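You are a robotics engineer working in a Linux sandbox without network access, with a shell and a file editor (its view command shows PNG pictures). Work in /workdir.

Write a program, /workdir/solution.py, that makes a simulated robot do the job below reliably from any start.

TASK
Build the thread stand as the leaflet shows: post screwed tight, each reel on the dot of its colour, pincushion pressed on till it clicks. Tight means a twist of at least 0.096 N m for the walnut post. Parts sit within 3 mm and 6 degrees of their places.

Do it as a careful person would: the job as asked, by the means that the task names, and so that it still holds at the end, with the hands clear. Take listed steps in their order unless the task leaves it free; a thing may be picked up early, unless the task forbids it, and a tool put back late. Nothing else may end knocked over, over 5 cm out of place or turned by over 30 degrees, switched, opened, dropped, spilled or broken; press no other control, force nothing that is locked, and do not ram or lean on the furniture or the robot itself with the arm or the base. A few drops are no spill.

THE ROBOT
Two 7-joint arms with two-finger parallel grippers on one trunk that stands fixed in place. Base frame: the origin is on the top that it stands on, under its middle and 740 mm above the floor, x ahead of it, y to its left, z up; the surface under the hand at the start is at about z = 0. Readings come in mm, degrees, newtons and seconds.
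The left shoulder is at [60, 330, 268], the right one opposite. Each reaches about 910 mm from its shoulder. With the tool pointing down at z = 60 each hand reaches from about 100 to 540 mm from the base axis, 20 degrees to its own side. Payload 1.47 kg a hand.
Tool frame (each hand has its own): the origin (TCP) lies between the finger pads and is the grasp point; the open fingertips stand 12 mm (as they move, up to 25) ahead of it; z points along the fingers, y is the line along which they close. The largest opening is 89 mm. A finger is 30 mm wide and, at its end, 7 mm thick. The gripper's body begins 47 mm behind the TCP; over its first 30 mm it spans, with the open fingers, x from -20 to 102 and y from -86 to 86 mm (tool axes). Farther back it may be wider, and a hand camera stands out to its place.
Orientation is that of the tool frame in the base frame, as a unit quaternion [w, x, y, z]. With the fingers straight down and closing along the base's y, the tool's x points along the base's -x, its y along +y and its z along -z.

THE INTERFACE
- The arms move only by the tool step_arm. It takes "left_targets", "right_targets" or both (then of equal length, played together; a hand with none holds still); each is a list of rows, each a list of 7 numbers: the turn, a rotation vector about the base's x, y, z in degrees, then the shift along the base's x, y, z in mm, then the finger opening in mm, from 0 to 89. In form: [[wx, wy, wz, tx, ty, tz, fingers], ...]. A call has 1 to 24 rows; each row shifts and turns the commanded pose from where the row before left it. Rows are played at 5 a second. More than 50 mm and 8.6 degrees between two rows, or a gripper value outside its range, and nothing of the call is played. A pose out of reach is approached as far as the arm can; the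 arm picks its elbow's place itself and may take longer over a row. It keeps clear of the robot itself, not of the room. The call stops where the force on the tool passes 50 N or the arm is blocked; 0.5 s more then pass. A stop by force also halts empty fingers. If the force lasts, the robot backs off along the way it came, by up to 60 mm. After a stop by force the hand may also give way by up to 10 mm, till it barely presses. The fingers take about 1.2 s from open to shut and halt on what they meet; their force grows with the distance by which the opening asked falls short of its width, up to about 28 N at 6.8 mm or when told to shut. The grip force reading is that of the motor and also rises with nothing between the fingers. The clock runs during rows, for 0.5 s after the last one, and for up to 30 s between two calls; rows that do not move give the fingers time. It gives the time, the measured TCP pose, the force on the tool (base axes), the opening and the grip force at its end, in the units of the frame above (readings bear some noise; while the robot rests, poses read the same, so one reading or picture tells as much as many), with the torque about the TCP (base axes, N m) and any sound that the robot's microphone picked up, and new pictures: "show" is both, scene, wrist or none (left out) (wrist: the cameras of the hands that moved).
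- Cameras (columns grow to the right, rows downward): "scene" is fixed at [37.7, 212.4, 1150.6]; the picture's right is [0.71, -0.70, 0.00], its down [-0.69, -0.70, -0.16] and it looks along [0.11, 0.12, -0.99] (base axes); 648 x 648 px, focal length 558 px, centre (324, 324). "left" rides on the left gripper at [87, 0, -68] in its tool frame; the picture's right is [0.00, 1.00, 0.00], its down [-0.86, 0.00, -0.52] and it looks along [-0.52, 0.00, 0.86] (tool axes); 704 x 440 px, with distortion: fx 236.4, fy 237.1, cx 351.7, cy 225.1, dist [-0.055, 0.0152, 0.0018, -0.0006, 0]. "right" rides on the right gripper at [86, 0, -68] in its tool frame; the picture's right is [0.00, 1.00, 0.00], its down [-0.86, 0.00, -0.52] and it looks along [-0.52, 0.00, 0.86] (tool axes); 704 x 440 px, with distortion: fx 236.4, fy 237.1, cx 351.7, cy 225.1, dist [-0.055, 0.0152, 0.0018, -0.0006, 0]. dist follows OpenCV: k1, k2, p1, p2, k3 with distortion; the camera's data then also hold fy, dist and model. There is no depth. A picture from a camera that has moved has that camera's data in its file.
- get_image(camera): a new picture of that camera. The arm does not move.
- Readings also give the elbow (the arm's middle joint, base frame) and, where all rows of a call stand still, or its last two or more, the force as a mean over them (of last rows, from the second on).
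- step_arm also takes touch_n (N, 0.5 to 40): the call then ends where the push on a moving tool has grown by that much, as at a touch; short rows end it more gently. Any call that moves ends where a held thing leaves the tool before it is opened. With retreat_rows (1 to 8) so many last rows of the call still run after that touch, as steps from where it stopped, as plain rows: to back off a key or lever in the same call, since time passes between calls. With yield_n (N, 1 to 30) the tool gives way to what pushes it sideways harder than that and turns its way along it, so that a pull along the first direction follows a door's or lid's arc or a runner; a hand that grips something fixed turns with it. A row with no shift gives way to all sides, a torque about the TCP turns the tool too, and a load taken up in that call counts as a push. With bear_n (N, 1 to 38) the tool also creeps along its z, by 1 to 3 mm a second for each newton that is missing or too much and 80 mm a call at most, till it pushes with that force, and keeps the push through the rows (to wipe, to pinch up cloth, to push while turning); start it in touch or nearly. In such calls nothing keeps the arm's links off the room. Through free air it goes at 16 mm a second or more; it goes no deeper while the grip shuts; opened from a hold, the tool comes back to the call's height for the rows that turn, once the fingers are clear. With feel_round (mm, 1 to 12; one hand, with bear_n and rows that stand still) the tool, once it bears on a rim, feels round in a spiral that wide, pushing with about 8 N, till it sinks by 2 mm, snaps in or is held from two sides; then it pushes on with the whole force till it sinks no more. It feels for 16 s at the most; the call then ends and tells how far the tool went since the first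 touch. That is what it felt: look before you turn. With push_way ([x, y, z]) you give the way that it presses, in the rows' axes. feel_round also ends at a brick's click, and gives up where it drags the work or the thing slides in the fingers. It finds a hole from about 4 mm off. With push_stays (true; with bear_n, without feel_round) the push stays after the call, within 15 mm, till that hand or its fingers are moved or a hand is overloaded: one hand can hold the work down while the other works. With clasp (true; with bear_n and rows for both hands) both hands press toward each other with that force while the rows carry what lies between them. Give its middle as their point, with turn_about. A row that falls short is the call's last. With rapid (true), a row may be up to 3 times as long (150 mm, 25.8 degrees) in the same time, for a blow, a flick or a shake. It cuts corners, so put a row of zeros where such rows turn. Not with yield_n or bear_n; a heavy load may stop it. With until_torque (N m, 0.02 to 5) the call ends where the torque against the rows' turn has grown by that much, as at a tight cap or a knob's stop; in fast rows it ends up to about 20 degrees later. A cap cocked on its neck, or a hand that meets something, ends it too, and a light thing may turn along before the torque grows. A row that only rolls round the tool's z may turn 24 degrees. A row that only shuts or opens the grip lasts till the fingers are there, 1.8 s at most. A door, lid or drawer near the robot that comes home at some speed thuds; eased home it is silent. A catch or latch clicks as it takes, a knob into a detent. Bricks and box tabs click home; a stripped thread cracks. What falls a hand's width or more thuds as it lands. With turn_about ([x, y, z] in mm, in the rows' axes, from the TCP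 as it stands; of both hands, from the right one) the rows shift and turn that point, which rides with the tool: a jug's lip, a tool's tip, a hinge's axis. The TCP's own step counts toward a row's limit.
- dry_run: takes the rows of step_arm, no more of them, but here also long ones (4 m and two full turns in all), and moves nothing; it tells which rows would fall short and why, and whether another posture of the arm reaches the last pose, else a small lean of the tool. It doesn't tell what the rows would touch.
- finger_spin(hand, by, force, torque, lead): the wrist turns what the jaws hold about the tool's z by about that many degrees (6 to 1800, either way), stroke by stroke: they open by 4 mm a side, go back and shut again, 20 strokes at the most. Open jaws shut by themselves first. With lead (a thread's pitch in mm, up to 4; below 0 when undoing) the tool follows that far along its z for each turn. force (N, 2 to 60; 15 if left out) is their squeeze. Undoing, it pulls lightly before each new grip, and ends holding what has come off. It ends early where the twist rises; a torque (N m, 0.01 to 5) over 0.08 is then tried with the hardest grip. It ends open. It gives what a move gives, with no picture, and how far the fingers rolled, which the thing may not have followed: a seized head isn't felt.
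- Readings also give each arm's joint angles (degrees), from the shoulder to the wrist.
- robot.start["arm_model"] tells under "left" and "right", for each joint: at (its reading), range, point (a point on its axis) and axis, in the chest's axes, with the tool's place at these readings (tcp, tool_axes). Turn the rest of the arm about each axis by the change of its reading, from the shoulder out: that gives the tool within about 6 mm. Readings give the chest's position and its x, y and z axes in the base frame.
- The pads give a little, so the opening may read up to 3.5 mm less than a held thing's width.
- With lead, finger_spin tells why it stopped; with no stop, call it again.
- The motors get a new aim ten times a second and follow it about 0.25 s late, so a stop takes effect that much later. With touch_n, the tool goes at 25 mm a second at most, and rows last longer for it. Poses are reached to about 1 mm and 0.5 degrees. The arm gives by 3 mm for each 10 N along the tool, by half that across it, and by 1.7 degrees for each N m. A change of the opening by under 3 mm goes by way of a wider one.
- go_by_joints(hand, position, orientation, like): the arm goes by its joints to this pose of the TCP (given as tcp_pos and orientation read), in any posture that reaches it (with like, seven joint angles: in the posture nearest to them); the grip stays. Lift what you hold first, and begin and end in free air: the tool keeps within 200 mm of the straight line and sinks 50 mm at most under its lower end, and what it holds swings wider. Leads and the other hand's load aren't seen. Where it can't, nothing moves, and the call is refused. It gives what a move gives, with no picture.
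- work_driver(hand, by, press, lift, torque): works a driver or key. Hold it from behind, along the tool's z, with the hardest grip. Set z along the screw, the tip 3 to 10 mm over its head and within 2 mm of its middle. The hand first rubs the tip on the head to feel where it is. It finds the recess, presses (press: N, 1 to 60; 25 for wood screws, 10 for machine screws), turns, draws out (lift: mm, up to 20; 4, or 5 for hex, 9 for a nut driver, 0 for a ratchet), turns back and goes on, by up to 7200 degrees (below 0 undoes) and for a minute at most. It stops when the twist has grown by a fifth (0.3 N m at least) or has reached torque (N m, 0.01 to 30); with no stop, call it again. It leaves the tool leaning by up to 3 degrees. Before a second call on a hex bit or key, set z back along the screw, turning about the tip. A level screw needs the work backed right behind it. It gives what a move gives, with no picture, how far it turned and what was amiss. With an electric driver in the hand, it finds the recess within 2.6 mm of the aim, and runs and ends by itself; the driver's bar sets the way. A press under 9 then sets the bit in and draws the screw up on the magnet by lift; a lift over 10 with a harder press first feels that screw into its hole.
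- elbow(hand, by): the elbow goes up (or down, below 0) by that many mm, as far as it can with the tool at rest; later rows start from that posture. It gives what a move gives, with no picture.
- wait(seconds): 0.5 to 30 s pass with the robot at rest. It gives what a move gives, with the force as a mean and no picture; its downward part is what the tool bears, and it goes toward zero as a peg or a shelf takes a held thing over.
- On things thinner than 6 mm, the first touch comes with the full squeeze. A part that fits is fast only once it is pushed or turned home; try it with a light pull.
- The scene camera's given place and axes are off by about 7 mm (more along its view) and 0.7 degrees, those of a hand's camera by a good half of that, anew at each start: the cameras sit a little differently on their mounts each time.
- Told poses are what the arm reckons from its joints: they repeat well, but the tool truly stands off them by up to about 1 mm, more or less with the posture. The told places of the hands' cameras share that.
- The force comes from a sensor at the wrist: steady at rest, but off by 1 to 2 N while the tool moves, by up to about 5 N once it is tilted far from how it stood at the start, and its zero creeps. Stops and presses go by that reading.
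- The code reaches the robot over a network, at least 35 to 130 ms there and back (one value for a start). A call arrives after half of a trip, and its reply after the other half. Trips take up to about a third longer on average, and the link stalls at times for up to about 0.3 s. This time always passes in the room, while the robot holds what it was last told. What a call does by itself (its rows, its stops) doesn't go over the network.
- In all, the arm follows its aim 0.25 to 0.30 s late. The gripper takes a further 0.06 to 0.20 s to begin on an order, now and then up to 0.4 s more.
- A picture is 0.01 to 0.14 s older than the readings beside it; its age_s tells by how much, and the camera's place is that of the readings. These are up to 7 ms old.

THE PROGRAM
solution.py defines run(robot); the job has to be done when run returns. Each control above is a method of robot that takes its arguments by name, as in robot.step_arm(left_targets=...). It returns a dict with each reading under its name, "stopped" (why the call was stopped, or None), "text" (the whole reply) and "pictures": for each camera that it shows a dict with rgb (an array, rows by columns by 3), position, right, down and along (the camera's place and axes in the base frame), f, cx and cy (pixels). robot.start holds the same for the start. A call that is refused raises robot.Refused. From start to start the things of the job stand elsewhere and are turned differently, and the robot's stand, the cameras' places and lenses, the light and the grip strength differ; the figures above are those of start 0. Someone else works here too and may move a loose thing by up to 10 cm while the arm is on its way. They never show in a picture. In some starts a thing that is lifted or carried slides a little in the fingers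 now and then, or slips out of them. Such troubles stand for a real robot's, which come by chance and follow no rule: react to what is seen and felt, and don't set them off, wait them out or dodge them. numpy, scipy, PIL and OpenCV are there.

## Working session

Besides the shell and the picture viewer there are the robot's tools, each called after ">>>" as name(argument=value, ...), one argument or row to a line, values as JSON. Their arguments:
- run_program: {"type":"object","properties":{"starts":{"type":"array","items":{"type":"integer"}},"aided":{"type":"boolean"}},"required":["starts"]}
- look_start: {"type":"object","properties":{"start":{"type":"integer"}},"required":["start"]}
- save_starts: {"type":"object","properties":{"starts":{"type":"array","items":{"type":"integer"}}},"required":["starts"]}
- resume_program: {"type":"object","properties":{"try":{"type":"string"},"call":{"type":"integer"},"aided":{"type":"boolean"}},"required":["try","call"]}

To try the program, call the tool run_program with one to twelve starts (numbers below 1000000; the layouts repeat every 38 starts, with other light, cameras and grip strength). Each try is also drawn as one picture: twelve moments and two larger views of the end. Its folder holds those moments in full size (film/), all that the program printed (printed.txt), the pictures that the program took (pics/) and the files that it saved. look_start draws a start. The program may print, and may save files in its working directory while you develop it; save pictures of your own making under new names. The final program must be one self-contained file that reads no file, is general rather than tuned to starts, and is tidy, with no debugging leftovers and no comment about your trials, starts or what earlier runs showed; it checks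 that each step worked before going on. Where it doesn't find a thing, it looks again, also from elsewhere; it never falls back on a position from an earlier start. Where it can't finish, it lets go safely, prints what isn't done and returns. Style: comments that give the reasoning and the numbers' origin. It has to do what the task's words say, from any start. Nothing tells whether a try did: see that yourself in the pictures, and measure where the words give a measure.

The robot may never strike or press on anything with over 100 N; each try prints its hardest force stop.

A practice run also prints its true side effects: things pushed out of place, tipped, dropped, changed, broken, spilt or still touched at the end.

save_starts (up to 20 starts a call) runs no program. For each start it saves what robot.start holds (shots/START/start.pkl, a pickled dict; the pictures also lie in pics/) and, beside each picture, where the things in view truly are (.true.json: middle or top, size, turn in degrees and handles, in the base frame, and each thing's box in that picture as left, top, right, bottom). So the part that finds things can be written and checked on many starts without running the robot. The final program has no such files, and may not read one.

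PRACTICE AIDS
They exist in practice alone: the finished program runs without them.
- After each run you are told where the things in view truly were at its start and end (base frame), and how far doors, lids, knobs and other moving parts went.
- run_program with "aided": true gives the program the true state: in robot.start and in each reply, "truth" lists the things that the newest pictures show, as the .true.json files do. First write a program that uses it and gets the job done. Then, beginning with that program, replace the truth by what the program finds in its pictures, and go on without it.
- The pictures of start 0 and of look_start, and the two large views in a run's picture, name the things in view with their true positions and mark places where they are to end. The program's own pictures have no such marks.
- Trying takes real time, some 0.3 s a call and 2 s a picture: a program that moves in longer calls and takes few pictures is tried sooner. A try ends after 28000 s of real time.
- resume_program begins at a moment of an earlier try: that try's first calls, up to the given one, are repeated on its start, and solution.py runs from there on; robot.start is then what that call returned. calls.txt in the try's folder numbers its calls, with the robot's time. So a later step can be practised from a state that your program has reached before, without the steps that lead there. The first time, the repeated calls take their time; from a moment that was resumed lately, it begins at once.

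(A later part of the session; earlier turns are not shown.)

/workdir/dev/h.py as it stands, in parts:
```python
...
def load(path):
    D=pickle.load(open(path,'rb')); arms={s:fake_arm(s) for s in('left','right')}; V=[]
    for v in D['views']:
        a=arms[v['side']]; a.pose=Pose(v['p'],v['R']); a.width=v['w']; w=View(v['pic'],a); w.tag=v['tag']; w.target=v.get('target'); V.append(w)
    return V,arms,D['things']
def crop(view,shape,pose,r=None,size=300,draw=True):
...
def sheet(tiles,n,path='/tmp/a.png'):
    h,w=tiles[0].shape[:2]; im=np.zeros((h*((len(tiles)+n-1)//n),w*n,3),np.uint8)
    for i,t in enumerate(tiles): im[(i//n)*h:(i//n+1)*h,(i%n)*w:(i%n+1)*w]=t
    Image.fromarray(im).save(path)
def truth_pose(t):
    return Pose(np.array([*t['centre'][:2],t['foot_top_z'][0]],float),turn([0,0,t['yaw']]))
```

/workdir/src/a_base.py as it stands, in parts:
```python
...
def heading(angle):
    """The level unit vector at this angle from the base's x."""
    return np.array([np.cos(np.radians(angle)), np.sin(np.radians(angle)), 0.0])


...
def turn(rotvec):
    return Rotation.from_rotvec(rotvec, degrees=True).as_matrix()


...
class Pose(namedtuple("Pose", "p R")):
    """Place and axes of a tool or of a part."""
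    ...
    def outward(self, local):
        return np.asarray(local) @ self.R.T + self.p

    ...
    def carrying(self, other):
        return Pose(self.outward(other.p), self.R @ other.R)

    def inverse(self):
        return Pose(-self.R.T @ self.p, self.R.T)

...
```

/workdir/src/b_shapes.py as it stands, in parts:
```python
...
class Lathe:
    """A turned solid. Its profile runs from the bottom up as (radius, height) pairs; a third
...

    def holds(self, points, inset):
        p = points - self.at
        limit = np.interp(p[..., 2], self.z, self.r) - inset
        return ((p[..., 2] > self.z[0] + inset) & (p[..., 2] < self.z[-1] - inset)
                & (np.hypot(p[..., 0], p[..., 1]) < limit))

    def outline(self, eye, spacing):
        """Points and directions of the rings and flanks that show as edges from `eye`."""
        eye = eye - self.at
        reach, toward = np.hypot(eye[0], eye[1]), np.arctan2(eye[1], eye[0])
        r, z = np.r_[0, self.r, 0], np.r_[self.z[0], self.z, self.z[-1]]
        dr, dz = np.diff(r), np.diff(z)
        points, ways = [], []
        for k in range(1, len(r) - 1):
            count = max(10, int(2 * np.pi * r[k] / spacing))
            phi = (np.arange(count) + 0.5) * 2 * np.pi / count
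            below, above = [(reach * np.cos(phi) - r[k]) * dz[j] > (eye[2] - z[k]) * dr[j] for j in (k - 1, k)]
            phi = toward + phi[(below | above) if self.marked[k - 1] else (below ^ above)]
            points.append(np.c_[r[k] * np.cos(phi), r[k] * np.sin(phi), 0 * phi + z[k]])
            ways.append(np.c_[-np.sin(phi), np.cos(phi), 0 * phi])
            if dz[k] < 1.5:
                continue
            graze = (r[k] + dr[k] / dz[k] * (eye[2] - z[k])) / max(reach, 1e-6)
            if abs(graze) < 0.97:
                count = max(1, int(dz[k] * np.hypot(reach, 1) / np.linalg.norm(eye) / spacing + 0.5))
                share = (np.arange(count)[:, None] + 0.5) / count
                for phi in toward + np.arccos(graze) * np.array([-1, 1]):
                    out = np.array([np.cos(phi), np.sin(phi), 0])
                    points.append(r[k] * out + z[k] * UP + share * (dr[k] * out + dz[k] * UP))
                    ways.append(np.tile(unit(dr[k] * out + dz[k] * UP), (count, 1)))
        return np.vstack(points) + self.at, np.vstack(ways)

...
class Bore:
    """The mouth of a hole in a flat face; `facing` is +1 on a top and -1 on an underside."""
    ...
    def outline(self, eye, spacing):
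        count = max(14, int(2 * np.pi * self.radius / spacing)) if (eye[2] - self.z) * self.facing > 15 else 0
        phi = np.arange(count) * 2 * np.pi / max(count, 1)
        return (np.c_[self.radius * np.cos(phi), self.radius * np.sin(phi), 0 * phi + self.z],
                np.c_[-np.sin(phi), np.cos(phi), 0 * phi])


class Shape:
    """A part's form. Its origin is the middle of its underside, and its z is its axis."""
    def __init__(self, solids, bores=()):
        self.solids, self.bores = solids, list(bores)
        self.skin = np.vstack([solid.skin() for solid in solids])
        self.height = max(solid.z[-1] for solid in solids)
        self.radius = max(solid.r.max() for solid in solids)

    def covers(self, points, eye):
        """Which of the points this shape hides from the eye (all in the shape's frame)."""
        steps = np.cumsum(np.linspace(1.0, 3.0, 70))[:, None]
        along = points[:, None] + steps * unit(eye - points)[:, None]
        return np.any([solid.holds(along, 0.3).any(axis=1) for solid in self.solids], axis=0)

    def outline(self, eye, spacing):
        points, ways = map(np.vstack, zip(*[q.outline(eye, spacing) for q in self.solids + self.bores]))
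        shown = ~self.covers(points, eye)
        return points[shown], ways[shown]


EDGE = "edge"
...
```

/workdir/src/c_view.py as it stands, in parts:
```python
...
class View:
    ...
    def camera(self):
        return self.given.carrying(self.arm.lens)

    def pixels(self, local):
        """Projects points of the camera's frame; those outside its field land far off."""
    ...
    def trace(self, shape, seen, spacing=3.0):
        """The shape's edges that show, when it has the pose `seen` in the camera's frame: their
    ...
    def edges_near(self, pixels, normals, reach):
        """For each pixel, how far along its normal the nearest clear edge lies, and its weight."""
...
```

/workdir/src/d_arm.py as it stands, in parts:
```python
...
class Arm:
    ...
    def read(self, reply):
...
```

```bash
cd /workdir && cat > dev/t2.py <<'EOF'
from h import *
L=pickle.load(open('/tmp/lens.pkl','rb'))
S={'reel':REEL,'thimble':THIMBLE,'post':POST,'pincushion':CUSHION,'tier':TIER}
want=sys.argv[1]; tiles=[]
for s in (16,28,35,5):
    V,arms,things=load(f'/workdir/runs/007_start{s}/data.pkl')
    for side,a in arms.items(): x=L[s,side]; a.lens=Pose(x[:3],turn(x[3:6]))
    for v in V:
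        if v.target and v.target['name'].split()[-1]==want:
            print(s,v.arm.side,v.target['name'],v.target['centre'],v.target['foot_top_z'],v.target.get('tilt'),round(v.tool.tilt))
            tiles.append(crop(v,S[want],truth_pose(v.target),size=340,draw=len(sys.argv)>2))
sheet(tiles[:16],4)
print(things[0])
EOF
cd dev && python t2.py post && cp /tmp/a.png /tmp/post.png && python t2.py pincushion && cp /tmp/a.png /tmp/cush.png && python t2.py tier && cp /tmp/a.png /tmp/tier.png
```

```text
16 left walnut post [201.0, -175.0, 64.0] [8.0, 120.0] 0 0
16 left walnut post [201.0, -175.0, 64.0] [8.0, 120.0] 0 0
28 left walnut post [201.0, -175.0, 64.0] [8.0, 120.0] 0 0
28 left walnut post [201.0, -175.0, 64.0] [8.0, 120.0] 0 0
35 right walnut post [875.0, -99.0, 64.0] [8.0, 120.0] 0 45
35 right walnut post [875.0, -99.0, 64.0] [8.0, 120.0] 0 45
5 right walnut post [151.0, -625.0, 64.0] [8.0, 120.0] 0 0
5 right walnut post [151.0, -625.0, 64.0] [8.0, 120.0] 0 0
{'name': 'iron stand foot', 'centre': [195.0, -250.0, 33.0], 'size': [152.0, 152.0, 66.0], 'yaw': -90.0, 'tilt': 0, 'foot_top_z': [0.0, 66.0]}
16 left pincushion [276.0, -114.0, 30.0] [8.0, 52.0] 0 0
16 left pincushion [276.0, -114.0, 30.0] [8.0, 52.0] 0 0
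28 right pincushion [320.0, -151.0, 19.0] [-14.0, 51.0] 70 0
28 right pincushion [320.0, -151.0, 19.0] [-14.0, 51.0] 70 0
35 left pincushion [652.0, 45.0, 22.0] [0.0, 44.0] 0 0
35 left pincushion [652.0, 45.0, 22.0] [0.0, 44.0] 0 0
5 right pincushion [64.0, -652.0, 22.0] [0.0, 44.0] 0 0
5 right pincushion [64.0, -652.0, 22.0] [0.0, 44.0] 0 0
{'name': 'iron stand foot', 'centre': [195.0, -250.0, 33.0], 'size': [152.0, 152.0, 66.0], 'yaw': -90.0, 'tilt': 0, 'foot_top_z': [0.0, 66.0]}
16 right round tier [231.0, 30.0, 21.0] [8.0, 33.0] 0 0
16 right round tier [231.0, 30.0, 21.0] [8.0, 33.0] 0 0
28 right round tier [231.0, 30.0, 21.0] [8.0, 33.0] 0 0
28 right round tier [231.0, 30.0, 21.0] [8.0, 33.0] 0 0
35 left round tier [820.0, 12.0, 19.0] [0.0, 37.0] 6 30
5 right round tier [181.0, -420.0, 21.0] [8.0, 33.0] 0 -15
5 right round tier [181.0, -420.0, 21.0] [8.0, 33.0] 0 -15
{'name': 'iron stand foot', 'centre': [195.0, -250.0, 33.0], 'size': [152.0, 152.0, 66.0], 'yaw': -90.0, 'tilt': 0, 'foot_top_z': [0.0, 66.0]}
```

View /workdir/start0/pics/000_scene.png

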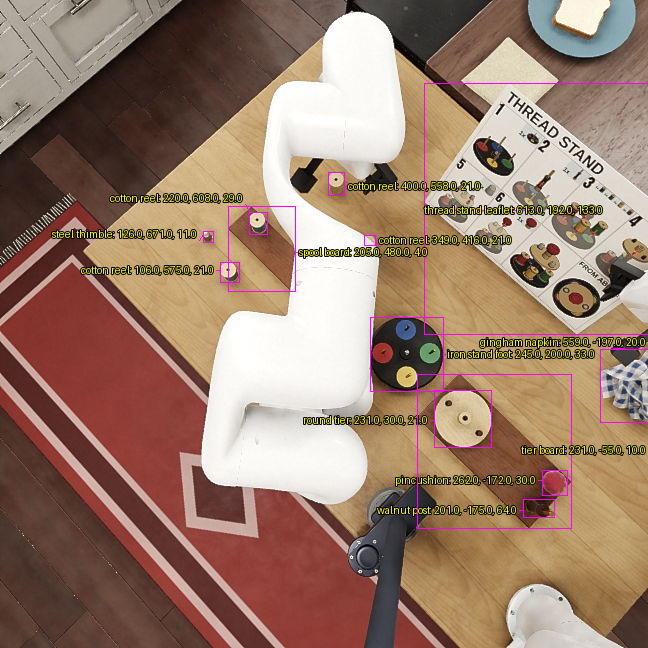

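View /tmp/post.png

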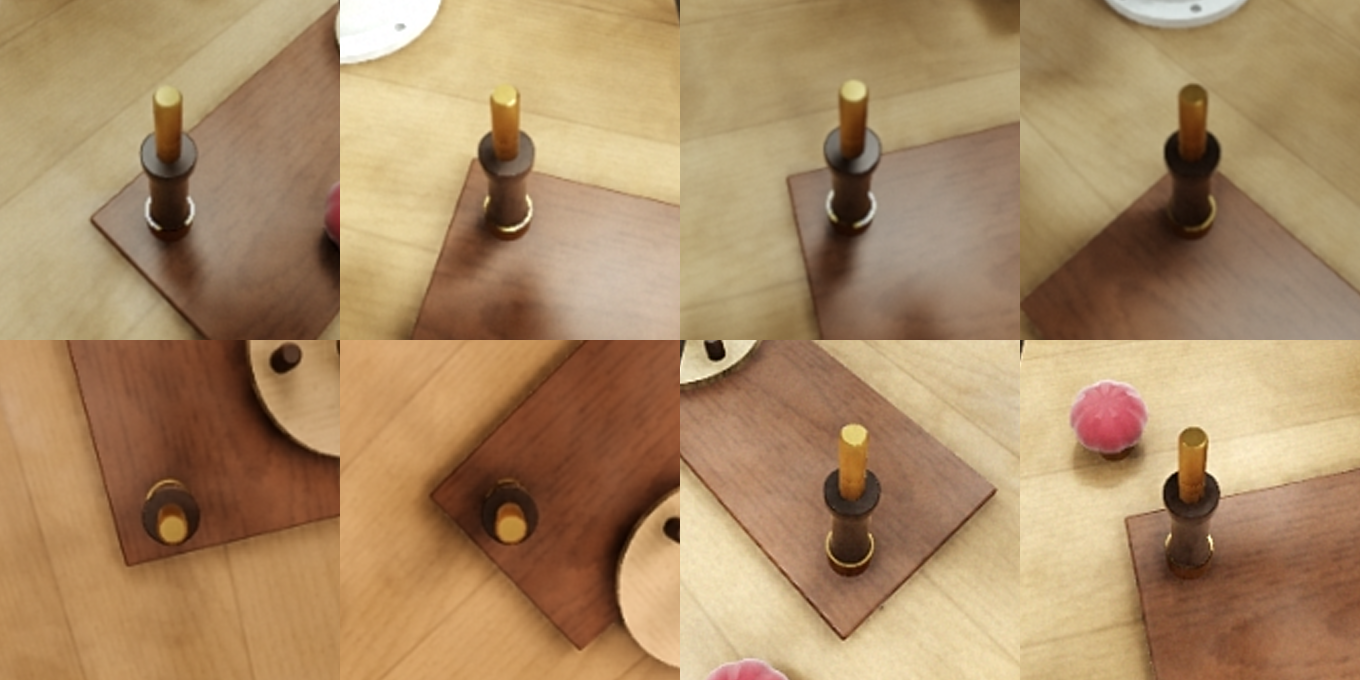

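View /tmp/cush.png

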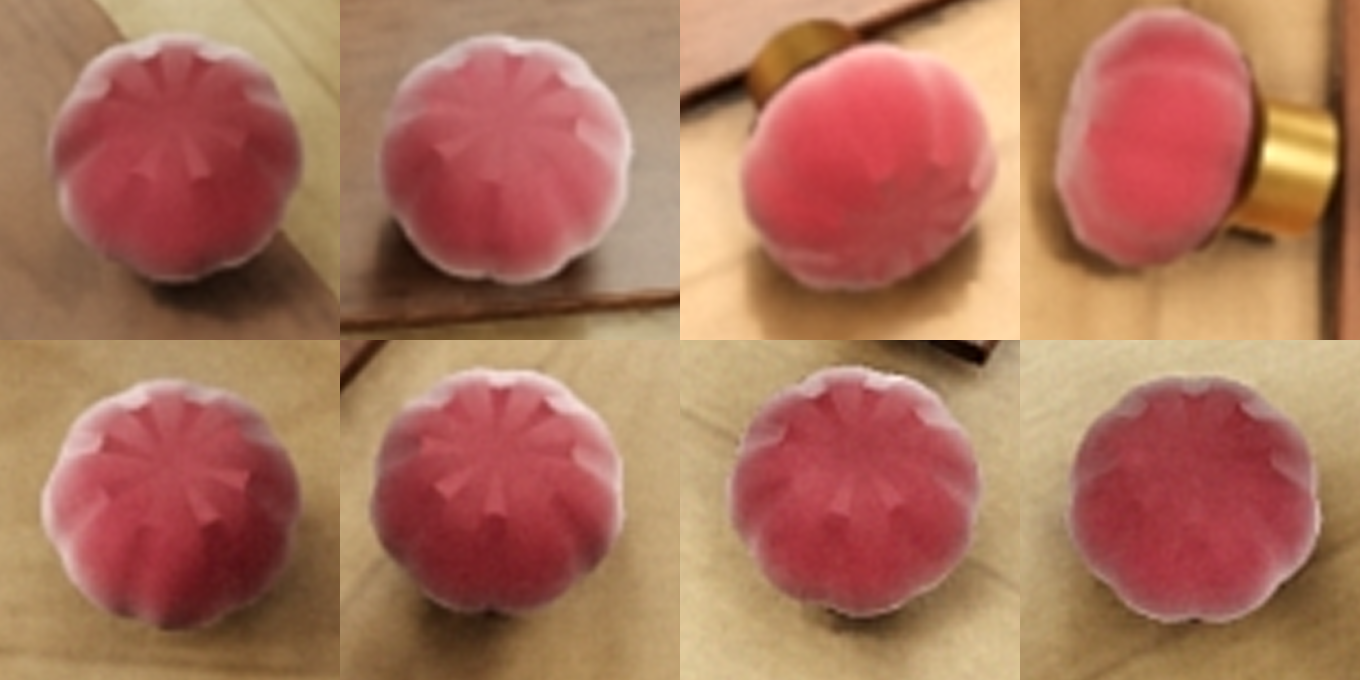

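View /tmp/tier.png

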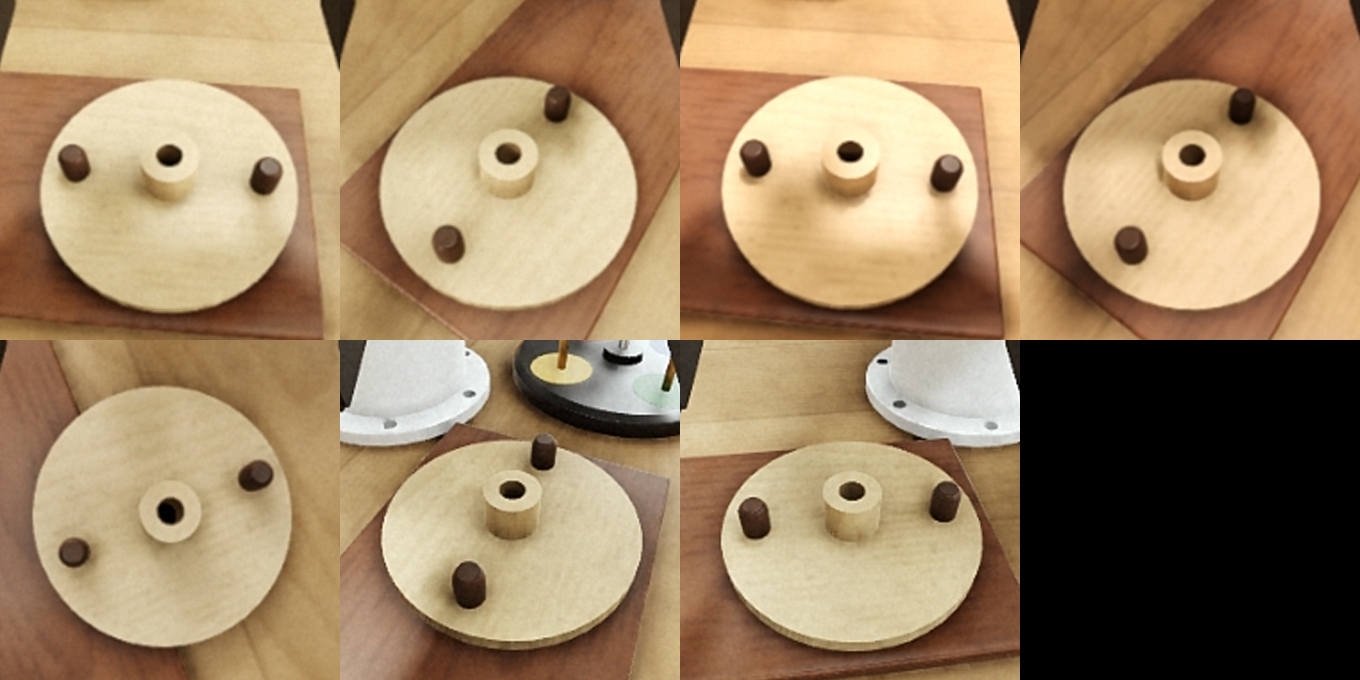

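```bash
cd /workdir/dev && python t2.py reel >/dev/null && cp /tmp/a.png /tmp/reel.png && python t2.py thimble && cp /tmp/a.png /tmp/thimble.png
```

```text
16 left steel thimble [145.0, 603.0, 9.0] [-2.0, 21.0] 90 0
16 left steel thimble [145.0, 603.0, 9.0] [-2.0, 21.0] 90 0
16 left steel thimble [11.0, 700.0, 11.0] [0.0, 22.0] 0 0
16 left steel thimble [11.0, 700.0, 11.0] [0.0, 22.0] 0 0
28 left steel thimble [16.0, 585.0, 11.0] [0.0, 22.0] 0 0
28 left steel thimble [16.0, 585.0, 11.0] [0.0, 22.0] 0 0
28 left steel thimble [20.0, 544.0, 11.0] [0.0, 22.0] 0 -15
28 left steel thimble [20.0, 544.0, 11.0] [0.0, 22.0] 0 -15
35 left steel thimble [132.0, -29.0, 11.0] [0.0, 22.0] 0 0
35 left steel thimble [132.0, -29.0, 11.0] [0.0, 22.0] 0 0
5 right steel thimble [291.0, -110.0, 11.0] [0.0, 22.0] 0 0
5 right steel thimble [291.0, -110.0, 11.0] [0.0, 22.0] 0 0
5 right steel thimble [235.0, 27.0, 11.0] [0.0, 22.0] 0 0
5 right steel thimble [235.0, 27.0, 11.0] [0.0, 22.0] 0 0
{'name': 'iron stand foot', 'centre': [195.0, -250.0, 33.0], 'size': [152.0, 152.0, 66.0], 'yaw': -90.0, 'tilt': 0, 'foot_top_z': [0.0, 66.0]}
```

View /tmp/reel.png

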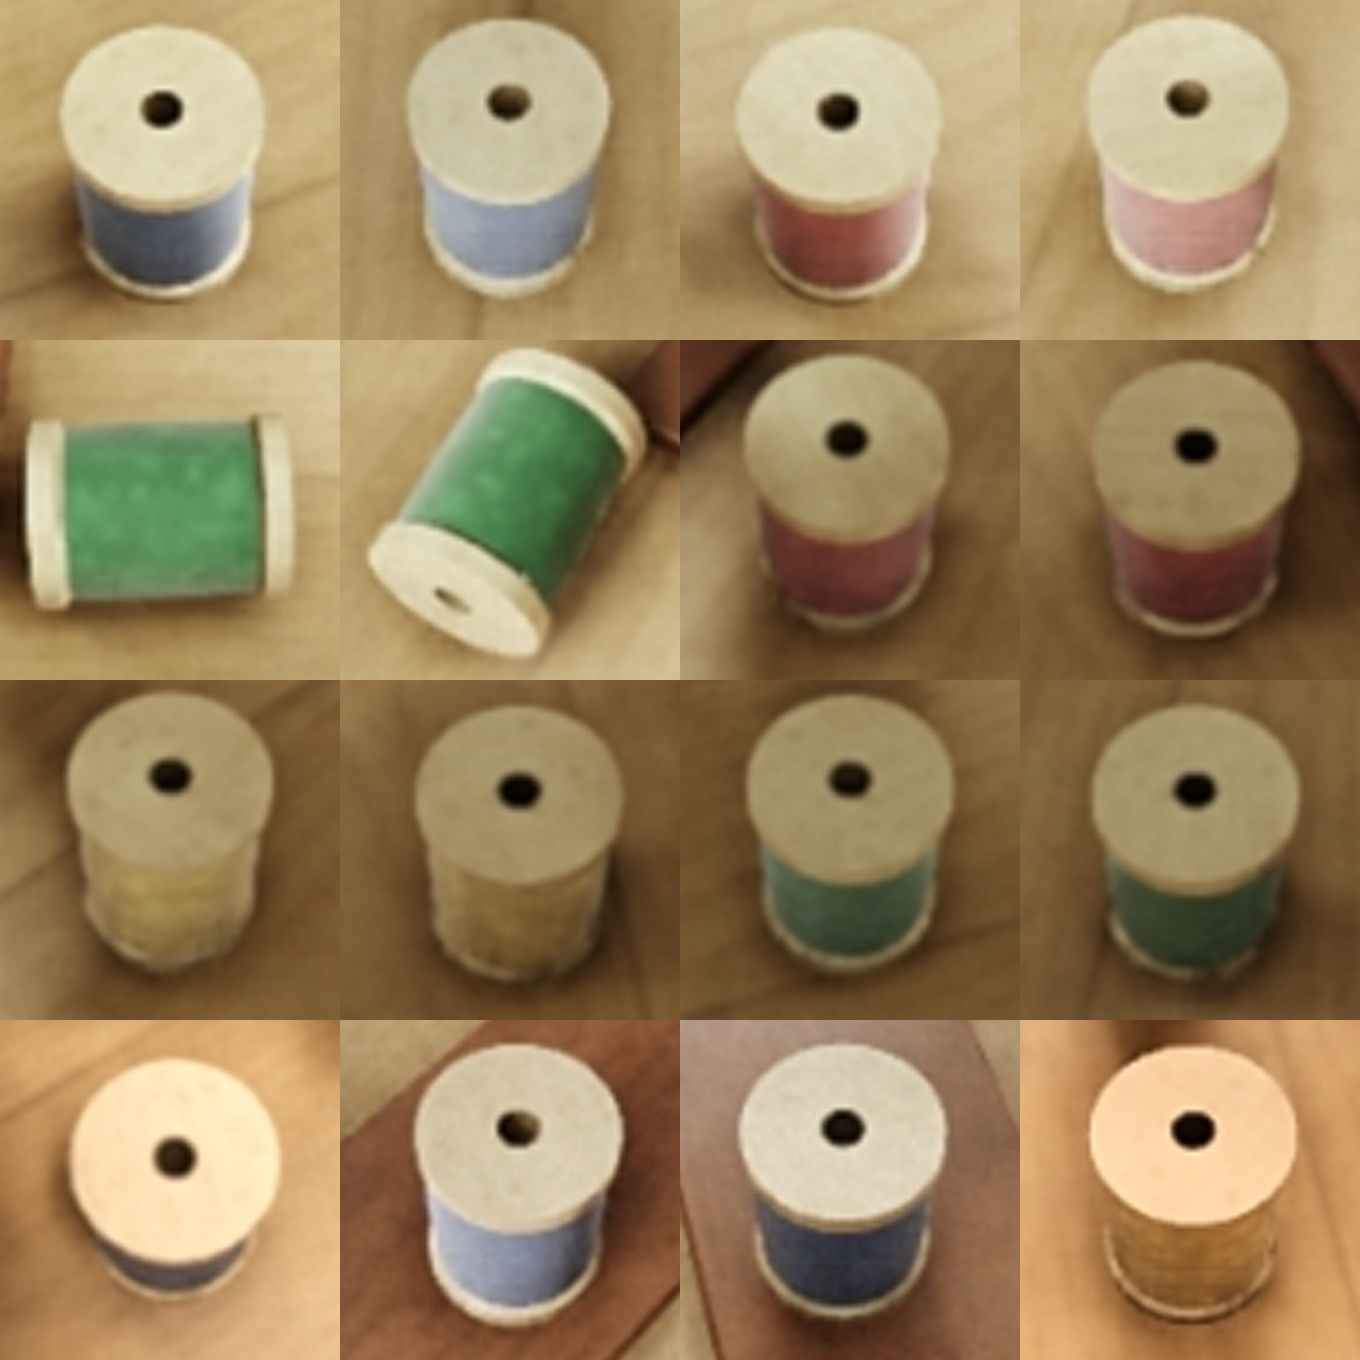

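View /tmp/thimble.png

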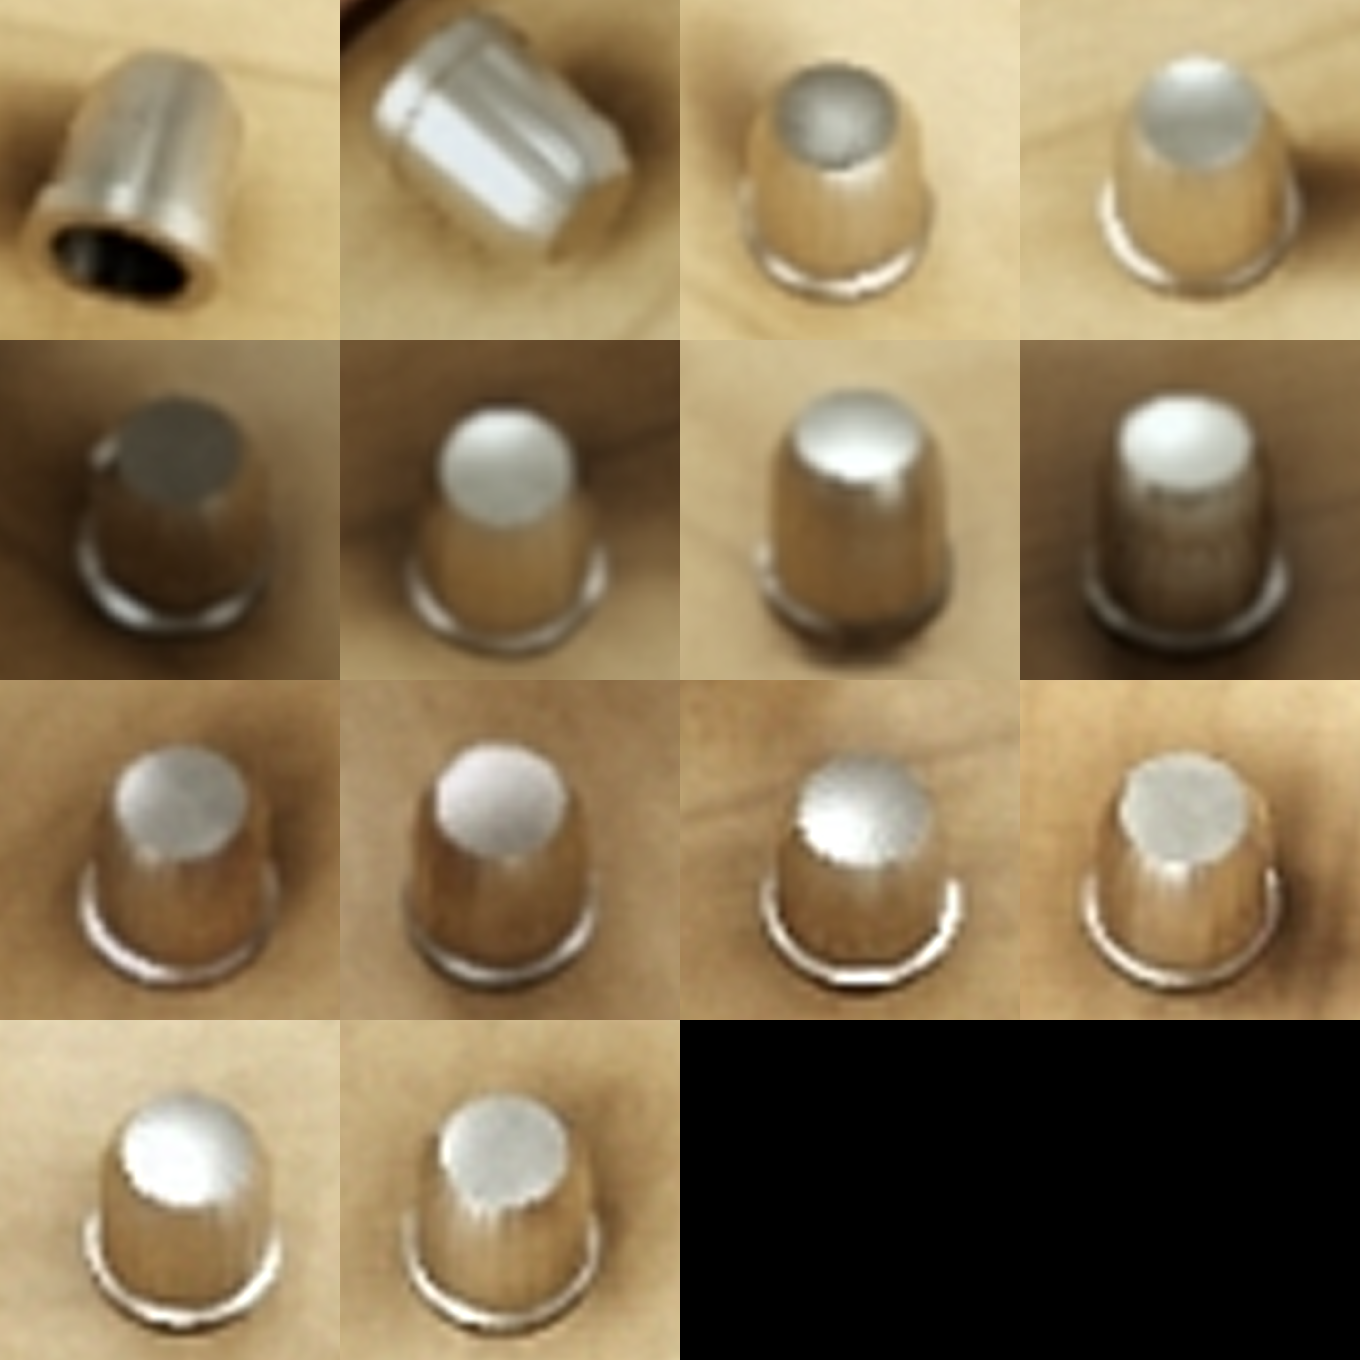

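```bash
cd /workdir/dev && cat > dims.py <<'EOF'
from h import *
def icp(groups,build,d0,ds,iters=(3,2,1.5,1.5,1.2)):
    """groups: list of dict(views, seen(x,v), spreads); d: shared dims"""
    names=list(d0); d=np.array([d0[n] for n in names],float); dp=d.copy()
    xs=[np.zeros(len(g['spreads'])) for g in groups]
    mk=lambda d:build(**dict(zip(names,d)))
    for g,x in zip(groups,xs): x[:]=fit(g['views'],mk(d),g['seen'],g['spreads'],g.get('reaches',(6,4,2.5,1.5)))[0]
    for reach in iters:
        S=mk(d); Sp=[mk(d+0.2*e) for e in np.eye(len(d))]
        n=len(d)+sum(map(len,xs)); H=np.zeros((n,n)); b=np.zeros(n); o=len(d); res=[]
        for g,x in zip(groups,xs):
            for v in g['views']:
                seen=g['seen'](x,v); pts,px,nr=v.trace(S,seen,2.0)
                if len(pts)<8: continue
                off,w=v.edges_near(px,nr,reach); J=np.zeros((len(pts),n))
                def shift(Q):
                    p2,px2,n2=v.trace(Q,seen,0.5); dd,i=cKDTree(p2).query(pts)
                    s=((px2[i]-px)*n2[i]).sum(1)*np.sign((n2[i]*nr).sum(1)); return np.where(dd<0.8,s,np.nan)
                base=shift(S)
                for k,Q in enumerate(Sp): J[:,k]=np.nan_to_num(shift(Q)-base)/0.2
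                for k,e in enumerate(np.eye(len(x))): J[:,o+k]=((v.pixels(g['seen'](x+.01*e,v).outward(pts))-px)*nr).sum(1)/.01
                t=w/(1+(off/(0.35*reach))**2); H+=J.T@(t[:,None]*J); b+=J.T@(t*off); res.append(np.mean(w*(abs(off)<.7)))
            sp=np.array(g['spreads'],float); i=np.arange(o,o+len(x)); H[i,i]+=sp**-2; b[i]-=x/sp**2; o+=len(x)
        i=np.arange(len(d)); H[i,i]+=ds**-2; b[i]-=(d-dp)/ds**2
        st=np.linalg.solve(H,b); d=d+st[:len(d)]; o=len(d)
        for x in xs: x+=st[o:o+len(x)]; o+=len(x)
        print(reach,round(np.mean(res),3),{n:round(float(q),2) for n,q in zip(names,d)})
    return mk(d),xs
D={s:load(f'/workdir/runs/007_start{s}/data.pkl') for s in (16,28,35,5)}
if sys.argv[1]=='foot':
    def build(R=76,r2=73,z1=11,top=14,boss=13,bz=22,st=4,sz=34,dot=21,pc=47,pr=2.8,pz=66):
        P=[pc*heading(a) for a in DOTS.values()]
        return Shape([Lathe([(R,0),(R,z1),(r2,top,EDGE)]),Lathe([(boss,top),(boss,bz,EDGE)]),Lathe([(st,bz),(st,sz)])]
          +[Lathe([(dot,top),(dot,top+.2,EDGE)],at[:2]) for at in P]+[Lathe([(pr,top),(pr,pz)],at[:2]) for at in P])
    G=[];K=[]
    for s,(V,arms,things) in D.items():
        F=truth_pose([t for t in things if 'foot' in t['name']][0])
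        for side,a in arms.items():
            vs=[v for v in V if v.tag=='cal' and v.arm is a]
            if not vs: continue
            def seen(x,v,F=F): return v.given.carrying(Pose(x[:3],turn(x[3:6]))).inverse().carrying(Pose(F.p+x[6:9],turn([0,0,x[9]])@F.R))
            G.append(dict(views=vs,seen=seen,spreads=[6,6,6,1,1,1,3,3,.05,3],reaches=(12,8,5,3,2,1.5))); K.append((s,side))
    S,xs=icp(G,build,dict(r2=73,z1=11,top=14,boss=13,bz=22,st=4,sz=34,dot=20.5,pc=47,pr=2.8,pz=65),1.0,(3,2.5,2,1.5,1.5,1.2))
    for k,x in zip(K,xs): print(k,x)
    L={k:x[:6] for k,x in zip(K,xs)}; L[5,'left']=np.zeros(6); pickle.dump(L,open('/tmp/lens.pkl','wb'))
    tiles=[]
    for g,x in list(zip(G,xs))[::2]:
        for v in g['views'][3:4]:
            v.arm.lens=Pose(x[:3],turn(x[3:6])); tiles.append(crop(v,S,v.camera.carrying(g['seen'](x,v)),size=680))
    sheet(tiles,2)
else:
    L=pickle.load(open('/tmp/lens.pkl','rb')); want=sys.argv[1]; G=[]
    for s,(V,arms,things) in D.items():
        for side,a in arms.items(): x=L[s,side]; a.lens=Pose(x[:3],turn(x[3:6]))
        for t in things:
            if t['name'].split()[-1]!=want or t['tilt']>1: continue
            vs=[v for v in V if v.target is t or (v.target and v.target['centre']==t['centre'])]
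            if not vs or (s,vs[0].arm.side)==(5,'left'): continue
            F=truth_pose(t)
            def seen(x,v,F=F): return v.camera.inverse().carrying(Pose(F.p+x[:3],turn([0,0,x[3]])@F.R))
            G.append(dict(views=vs,seen=seen,spreads=[2,2,.5,3]))
    if want=='reel':
        build=lambda f,t,b,R,H:Shape([Lathe([(R,0),(R,f,EDGE),(t,f+.1,EDGE),(t,H-f-.1,EDGE),(R,H-f,EDGE),(R,H,EDGE)])],[Bore(b,H,1),Bore(b,0,-1)]); d0=dict(f=4,t=14.5,b=3.5,R=16,H=42)
    if want=='thimble':
        build=lambda R,rz,r0,r1,z1,r2,H:Shape([Lathe([(R,0),(R,rz),(r0,rz+.5,EDGE),(r1,z1),(r2,H,EDGE)])],[Bore(6.8,0,-1)]); d0=dict(R=9.5,rz=2.5,r0=8.6,r1=7.4,z1=18.5,r2=5.2,H=22)
    if want=='tier':
        build=lambda R,top,hub,H,sr,sz,sc,b:Shape([Lathe([(R,0),(R,top,EDGE)]),Lathe([(hub,top,EDGE),(hub,H,EDGE)])]+[Lathe([(sr,top,EDGE),(sr,sz-2),(sr-1.5,sz)],(x,0)) for x in(-sc,sc)],[Bore(b,H,1)]); d0=dict(R=56,top=7,hub=12,H=25,sr=5.5,sz=20,sc=41,b=5.2)
    if want=='post':
        build=lambda fr,fz,r0,r1,z1,hr,z2,hz,sr,H:Shape([Lathe([(fr,0),(fr,fz,EDGE),(r0,fz+.1,EDGE),(r1,z1),(hr,z2),(hr,hz,EDGE),(sr,hz+.1),(sr,H,EDGE)])]); d0=dict(fr=12,fz=12,r0=9.5,r1=9,z1=64,hr=11.5,z2=74,hz=80,sr=4.5,H=112)
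    if want=='pincushion':
        build=lambda a,b,c,e,H:Shape([Lathe([(10,0),(10,13),(15,15),(a,20),(b,26),(b,32),(c,38),(e,42),(7,H)])]); d0=dict(a=20,b=22,c=20,e=15,H=44)
    S,xs=icp(G,build,d0,1.0 if want!='post' else 2.0)
    print(np.array(xs).T)
    tiles=[]
    for g,x in zip(G,xs):
        for v in g['views']: tiles.append(crop(v,S,v.camera.carrying(g['seen'](x,v)),size=340,r=(32 if want=='post' else None)))
    sheet(tiles[:12],4,f'/tmp/{want}.png')
EOF
time python dims.py foot
```

```text
3 0.525 {'r2': 73.22, 'z1': 9.97, 'top': 14.1, 'boss': 13.04, 'bz': 20.29, 'st': 3.75, 'sz': 31.19, 'dot': 20.71, 'pc': 48.23, 'pr': 2.55, 'pz': 63.22}
2.5 0.787 {'r2': 73.19, 'z1': 9.97, 'top': 14.36, 'boss': 12.97, 'bz': 20.08, 'st': 3.68, 'sz': 31.24, 'dot': 20.75, 'pc': 48.32, 'pr': 2.56, 'pz': 63.07}
2 0.796 {'r2': 73.0, 'z1': 10.13, 'top': 14.67, 'boss': 12.91, 'bz': 20.2, 'st': 3.64, 'sz': 31.54, 'dot': 20.75, 'pc': 48.31, 'pr': 2.57, 'pz': 63.25}
1.5 0.816 {'r2': 72.8, 'z1': 10.33, 'top': 14.97, 'boss': 12.86, 'bz': 20.42, 'st': 3.62, 'sz': 31.85, 'dot': 20.74, 'pc': 48.29, 'pr': 2.58, 'pz': 63.52}
1.5 0.83 {'r2': 72.68, 'z1': 10.58, 'top': 15.26, 'boss': 12.82, 'bz': 20.64, 'st': 3.61, 'sz': 32.15, 'dot': 20.74, 'pc': 48.28, 'pr': 2.58, 'pz': 63.8}
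1.2 0.834 {'r2': 72.59, 'z1': 10.8, 'top': 15.51, 'boss': 12.8, 'bz': 20.83, 'st': 3.6, 'sz': 32.45, 'dot': 20.74, 'pc': 48.26, 'pr': 2.58, 'pz': 64.07}
(16, 'left') [-2.64 -2.48 -8.79  0.06  0.47 -0.76  0.17 -1.87 -0.    1.34]
(16, 'right') [ 1.13 -0.47 -4.25 -0.02 -0.11 -0.2   0.7  -0.18 -0.    0.41]
(28, 'left') [ 1.73 -2.45  1.01 -0.13  0.51 -0.4  -1.43  1.   -0.    0.89]
(28, 'right') [ 1.29 -0.5   1.18  0.05 -0.03 -0.09 -1.33 -0.15  0.   -0.24]
(35, 'left') [ 2.18 -2.5   0.24  0.09  0.65 -0.06  0.63 -1.83 -0.   -0.44]
(35, 'right') [ 2.8   0.06  3.8  -0.22  0.24 -0.05  0.88  0.13  0.   -0.89]
(5, 'right') [ 3.83  1.63 -6.04  0.1   0.08 -0.27  0.17 -0.03 -0.    0.34]
real	3m43.586s
user	3m59.335s
sys	0m4.437s
```

```bash
cd /workdir && python - <<'EOF'
import re
s=open('src/b_shapes.py').read()
a=s.index('    def holds('); b=s.index('    def outline(self, eye, spacing):\n        """Points and directions')
s=s[:a]+'''    def cones(self, inset):
        """Its solid stretches, shrunk by `inset`: rows of x, y, bottom, top, radius at the bottom, slope."""
        return [(*self.at[:2], z0 + inset, z1 - inset, r0 + (r1 - r0) * inset / (z1 - z0) - inset, (r1 - r0) / (z1 - z0))
                for r0, r1, z0, z1 in zip(self.r, self.r[1:], self.z, self.z[1:]) if z1 - z0 > 3 * inset]

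'''+s[b:]
a=s.index('    def covers('); b=s.index('    def outline(self, eye, spacing):\n        points, ways = map')
s=s[:a]+'''    def covers(self, points, eye):
        """Which of the points this shape hides from the eye (all in the shape's frame)."""
        x, y, bottom, top, radius, slope = self.cones
        (px, py, pz), (wx, wy, wz) = points.T[..., None], (eye - points + 1e-6).T[..., None]
        first, last = np.sort([(bottom - pz) / wz, (top - pz) / wz], axis=0).clip(0, 1)
        # Along the line of sight, the squared distance from the axis less the squared radius is a parabola.
        px, py, radius, growth = px - x, py - y, radius + slope * (pz - bottom), slope * wz
        a, b, c = wx ** 2 + wy ** 2 - growth ** 2, px * wx + py * wy - radius * growth, px ** 2 + py ** 2 - radius ** 2
        at = np.array([first, last, np.clip(-b / np.maximum(a, 1e-6), first, last)])
        return ((first < last) & (((a * at + 2 * b) * at + c).min(axis=0) < 0)).any(axis=1)

'''+s[b:]
s=s.replace('''        self.height = max(''','''        self.cones = np.array([cone for solid in solids for cone in solid.cones(0.25)]).T
        self.height = max(''')
open('src/b_shapes.py','w').write(s)
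d=open('dev/dims.py').read()
d=d.replace("top=14,boss=13,bz=22,st=4,sz=34,dot=21,pc=47,pr=2.8,pz=66","top=16,boss=13,bz=22,st=4,sz=34,dot=21,pc=47,pr=2.8,pz=66").replace("dict(r2=73,z1=11,top=14,boss=13,bz=22,st=4,sz=34,dot=20.5,pc=47,pr=2.8,pz=65)","dict(r2=72.5,z1=11.5,boss=12.8,bz=21.5,st=3.6,sz=33,dot=20.75,pc=48.2,pr=2.55,pz=65)").replace("(3,2.5,2,1.5,1.5,1.2))","(2,1.5,1.2))")
open('dev/dims.py','w').write(d)
EOF
cd dev && time python dims.py foot && for k in reel thimble tier post pincushion; do echo $k; python dims.py $k | tail -5; done
```

```text
2 0.826 {'r2': 72.6, 'z1': 11.38, 'boss': 12.76, 'bz': 21.28, 'st': 3.6, 'sz': 32.85, 'dot': 20.77, 'pc': 48.27, 'pr': 2.57, 'pz': 64.71}
1.5 0.834 {'r2': 72.59, 'z1': 11.36, 'boss': 12.75, 'bz': 21.24, 'st': 3.59, 'sz': 32.87, 'dot': 20.77, 'pc': 48.27, 'pr': 2.57, 'pz': 64.64}
1.2 0.835 {'r2': 72.55, 'z1': 11.35, 'boss': 12.74, 'bz': 21.2, 'st': 3.59, 'sz': 32.89, 'dot': 20.76, 'pc': 48.26, 'pr': 2.58, 'pz': 64.62}
(16, 'left') [-2.64 -2.16 -9.24  0.06  0.47 -0.76  0.18 -1.86 -0.    1.34]
(16, 'right') [ 1.09 -0.17 -4.72 -0.02 -0.1  -0.24  0.7  -0.18 -0.    0.45]
(28, 'left') [ 1.76 -2.13  0.57 -0.12  0.5  -0.39 -1.44  1.01 -0.    0.88]
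(28, 'right') [ 1.27 -0.22  0.71  0.04 -0.02 -0.09 -1.33 -0.15  0.   -0.23]
(35, 'left') [ 2.18 -2.21 -0.21  0.09  0.65 -0.05  0.64 -1.83 -0.   -0.44]
(35, 'right') [ 2.78  0.33  3.32 -0.22  0.25 -0.05  0.88  0.13  0.   -0.88]
(5, 'right') [ 3.8   1.9  -6.54  0.1   0.09 -0.28  0.17 -0.06 -0.    0.35]
reel
1.2 0.652 {'f': 3.83, 't': 14.53, 'b': 3.21, 'R': 16.13, 'H': 41.72}
[[ 0.64  0.27 -0.99 -1.35 -1.12 -0.47  0.97  0.59  0.32  0.28 -0.46 -0.11]
 [-1.61 -1.04  0.61  1.16  0.46 -0.32 -0.08  0.24  0.07 -1.37  0.48  0.72]
 [ 0.22  0.22  0.72  0.55  0.46 -0.07  0.26  0.15  0.26  0.82  0.5   1.08]
 [ 0.    0.    0.    0.   -0.    0.    0.    0.   -0.   -0.   -0.   -0.  ]]
thimble
1.2 0.649 {'R': 9.43, 'rz': 3.86, 'r0': 8.81, 'r1': 6.17, 'z1': 18.31, 'r2': 6.07, 'H': 21.07}
[[ 0.2  -0.94 -1.26  0.31  0.24  0.81]
 [-1.19  0.76  0.44 -1.19  1.3   0.79]
 [-0.2   0.25  0.22  0.27 -0.16 -0.14]
 [ 0.   -0.    0.   -0.   -0.    0.  ]]
tier
1.2 0.818 {'R': 56.44, 'top': 6.83, 'hub': 12.05, 'H': 24.9, 'sr': 5.82, 'sz': 21.25, 'sc': 41.3, 'b': 5.19}
[[ 0.69 -1.07  0.87]
 [-0.07 -0.13  0.49]
 [ 0.49  0.28  0.01]
 [ 0.53 -0.24  0.31]]
post
1.2 0.677 {'fr': 11.76, 'fz': 13.5, 'r0': 9.87, 'r1': 8.31, 'z1': 58.4, 'hr': 11.41, 'z2': 72.08, 'hz': 74.77, 'sr': 4.77, 'H': 111.59}
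[[ 0.98 -0.15  0.66  0.93]
 [-1.05  1.27  0.29  0.06]
 [-0.44 -0.35  0.03 -0.56]
 [-0.    0.   -0.    0.  ]]
pincushion
1.2 0.67 {'a': 20.47, 'b': 22.07, 'c': 20.12, 'e': 15.0, 'H': 44.0}
[[ 0.76  0.48  1.19]
 [-0.77 -2.16  0.02]
 [-0.21  0.23  0.18]
 [-0.    0.   -0.  ]]
real	0m16.095s
user	0m25.914s
sys	0m0.315s
```

```bash
cd /workdir/dev && python -c "
from PIL import Image
a=Image.open('/tmp/post.png'); b=Image.open('/tmp/thimble.png'); c=Image.open('/tmp/a.png').resize((680,680)); d=Image.open('/tmp/tier.png')
im=Image.new('RGB',(1360,1360)); im.paste(a.crop((0,0,1360,340)),(0,0)); im.paste(b.crop((0,0,1360,340)),(0,340)); im.paste(c,(0,680)); im.paste(d.crop((0,0,680,340)),(680,680)); im.paste(Image.open('/tmp/reel.png').crop((0,0,680,340)),(680,1020)); im.save('/tmp/b.png')"
```

```text
(no output)
```

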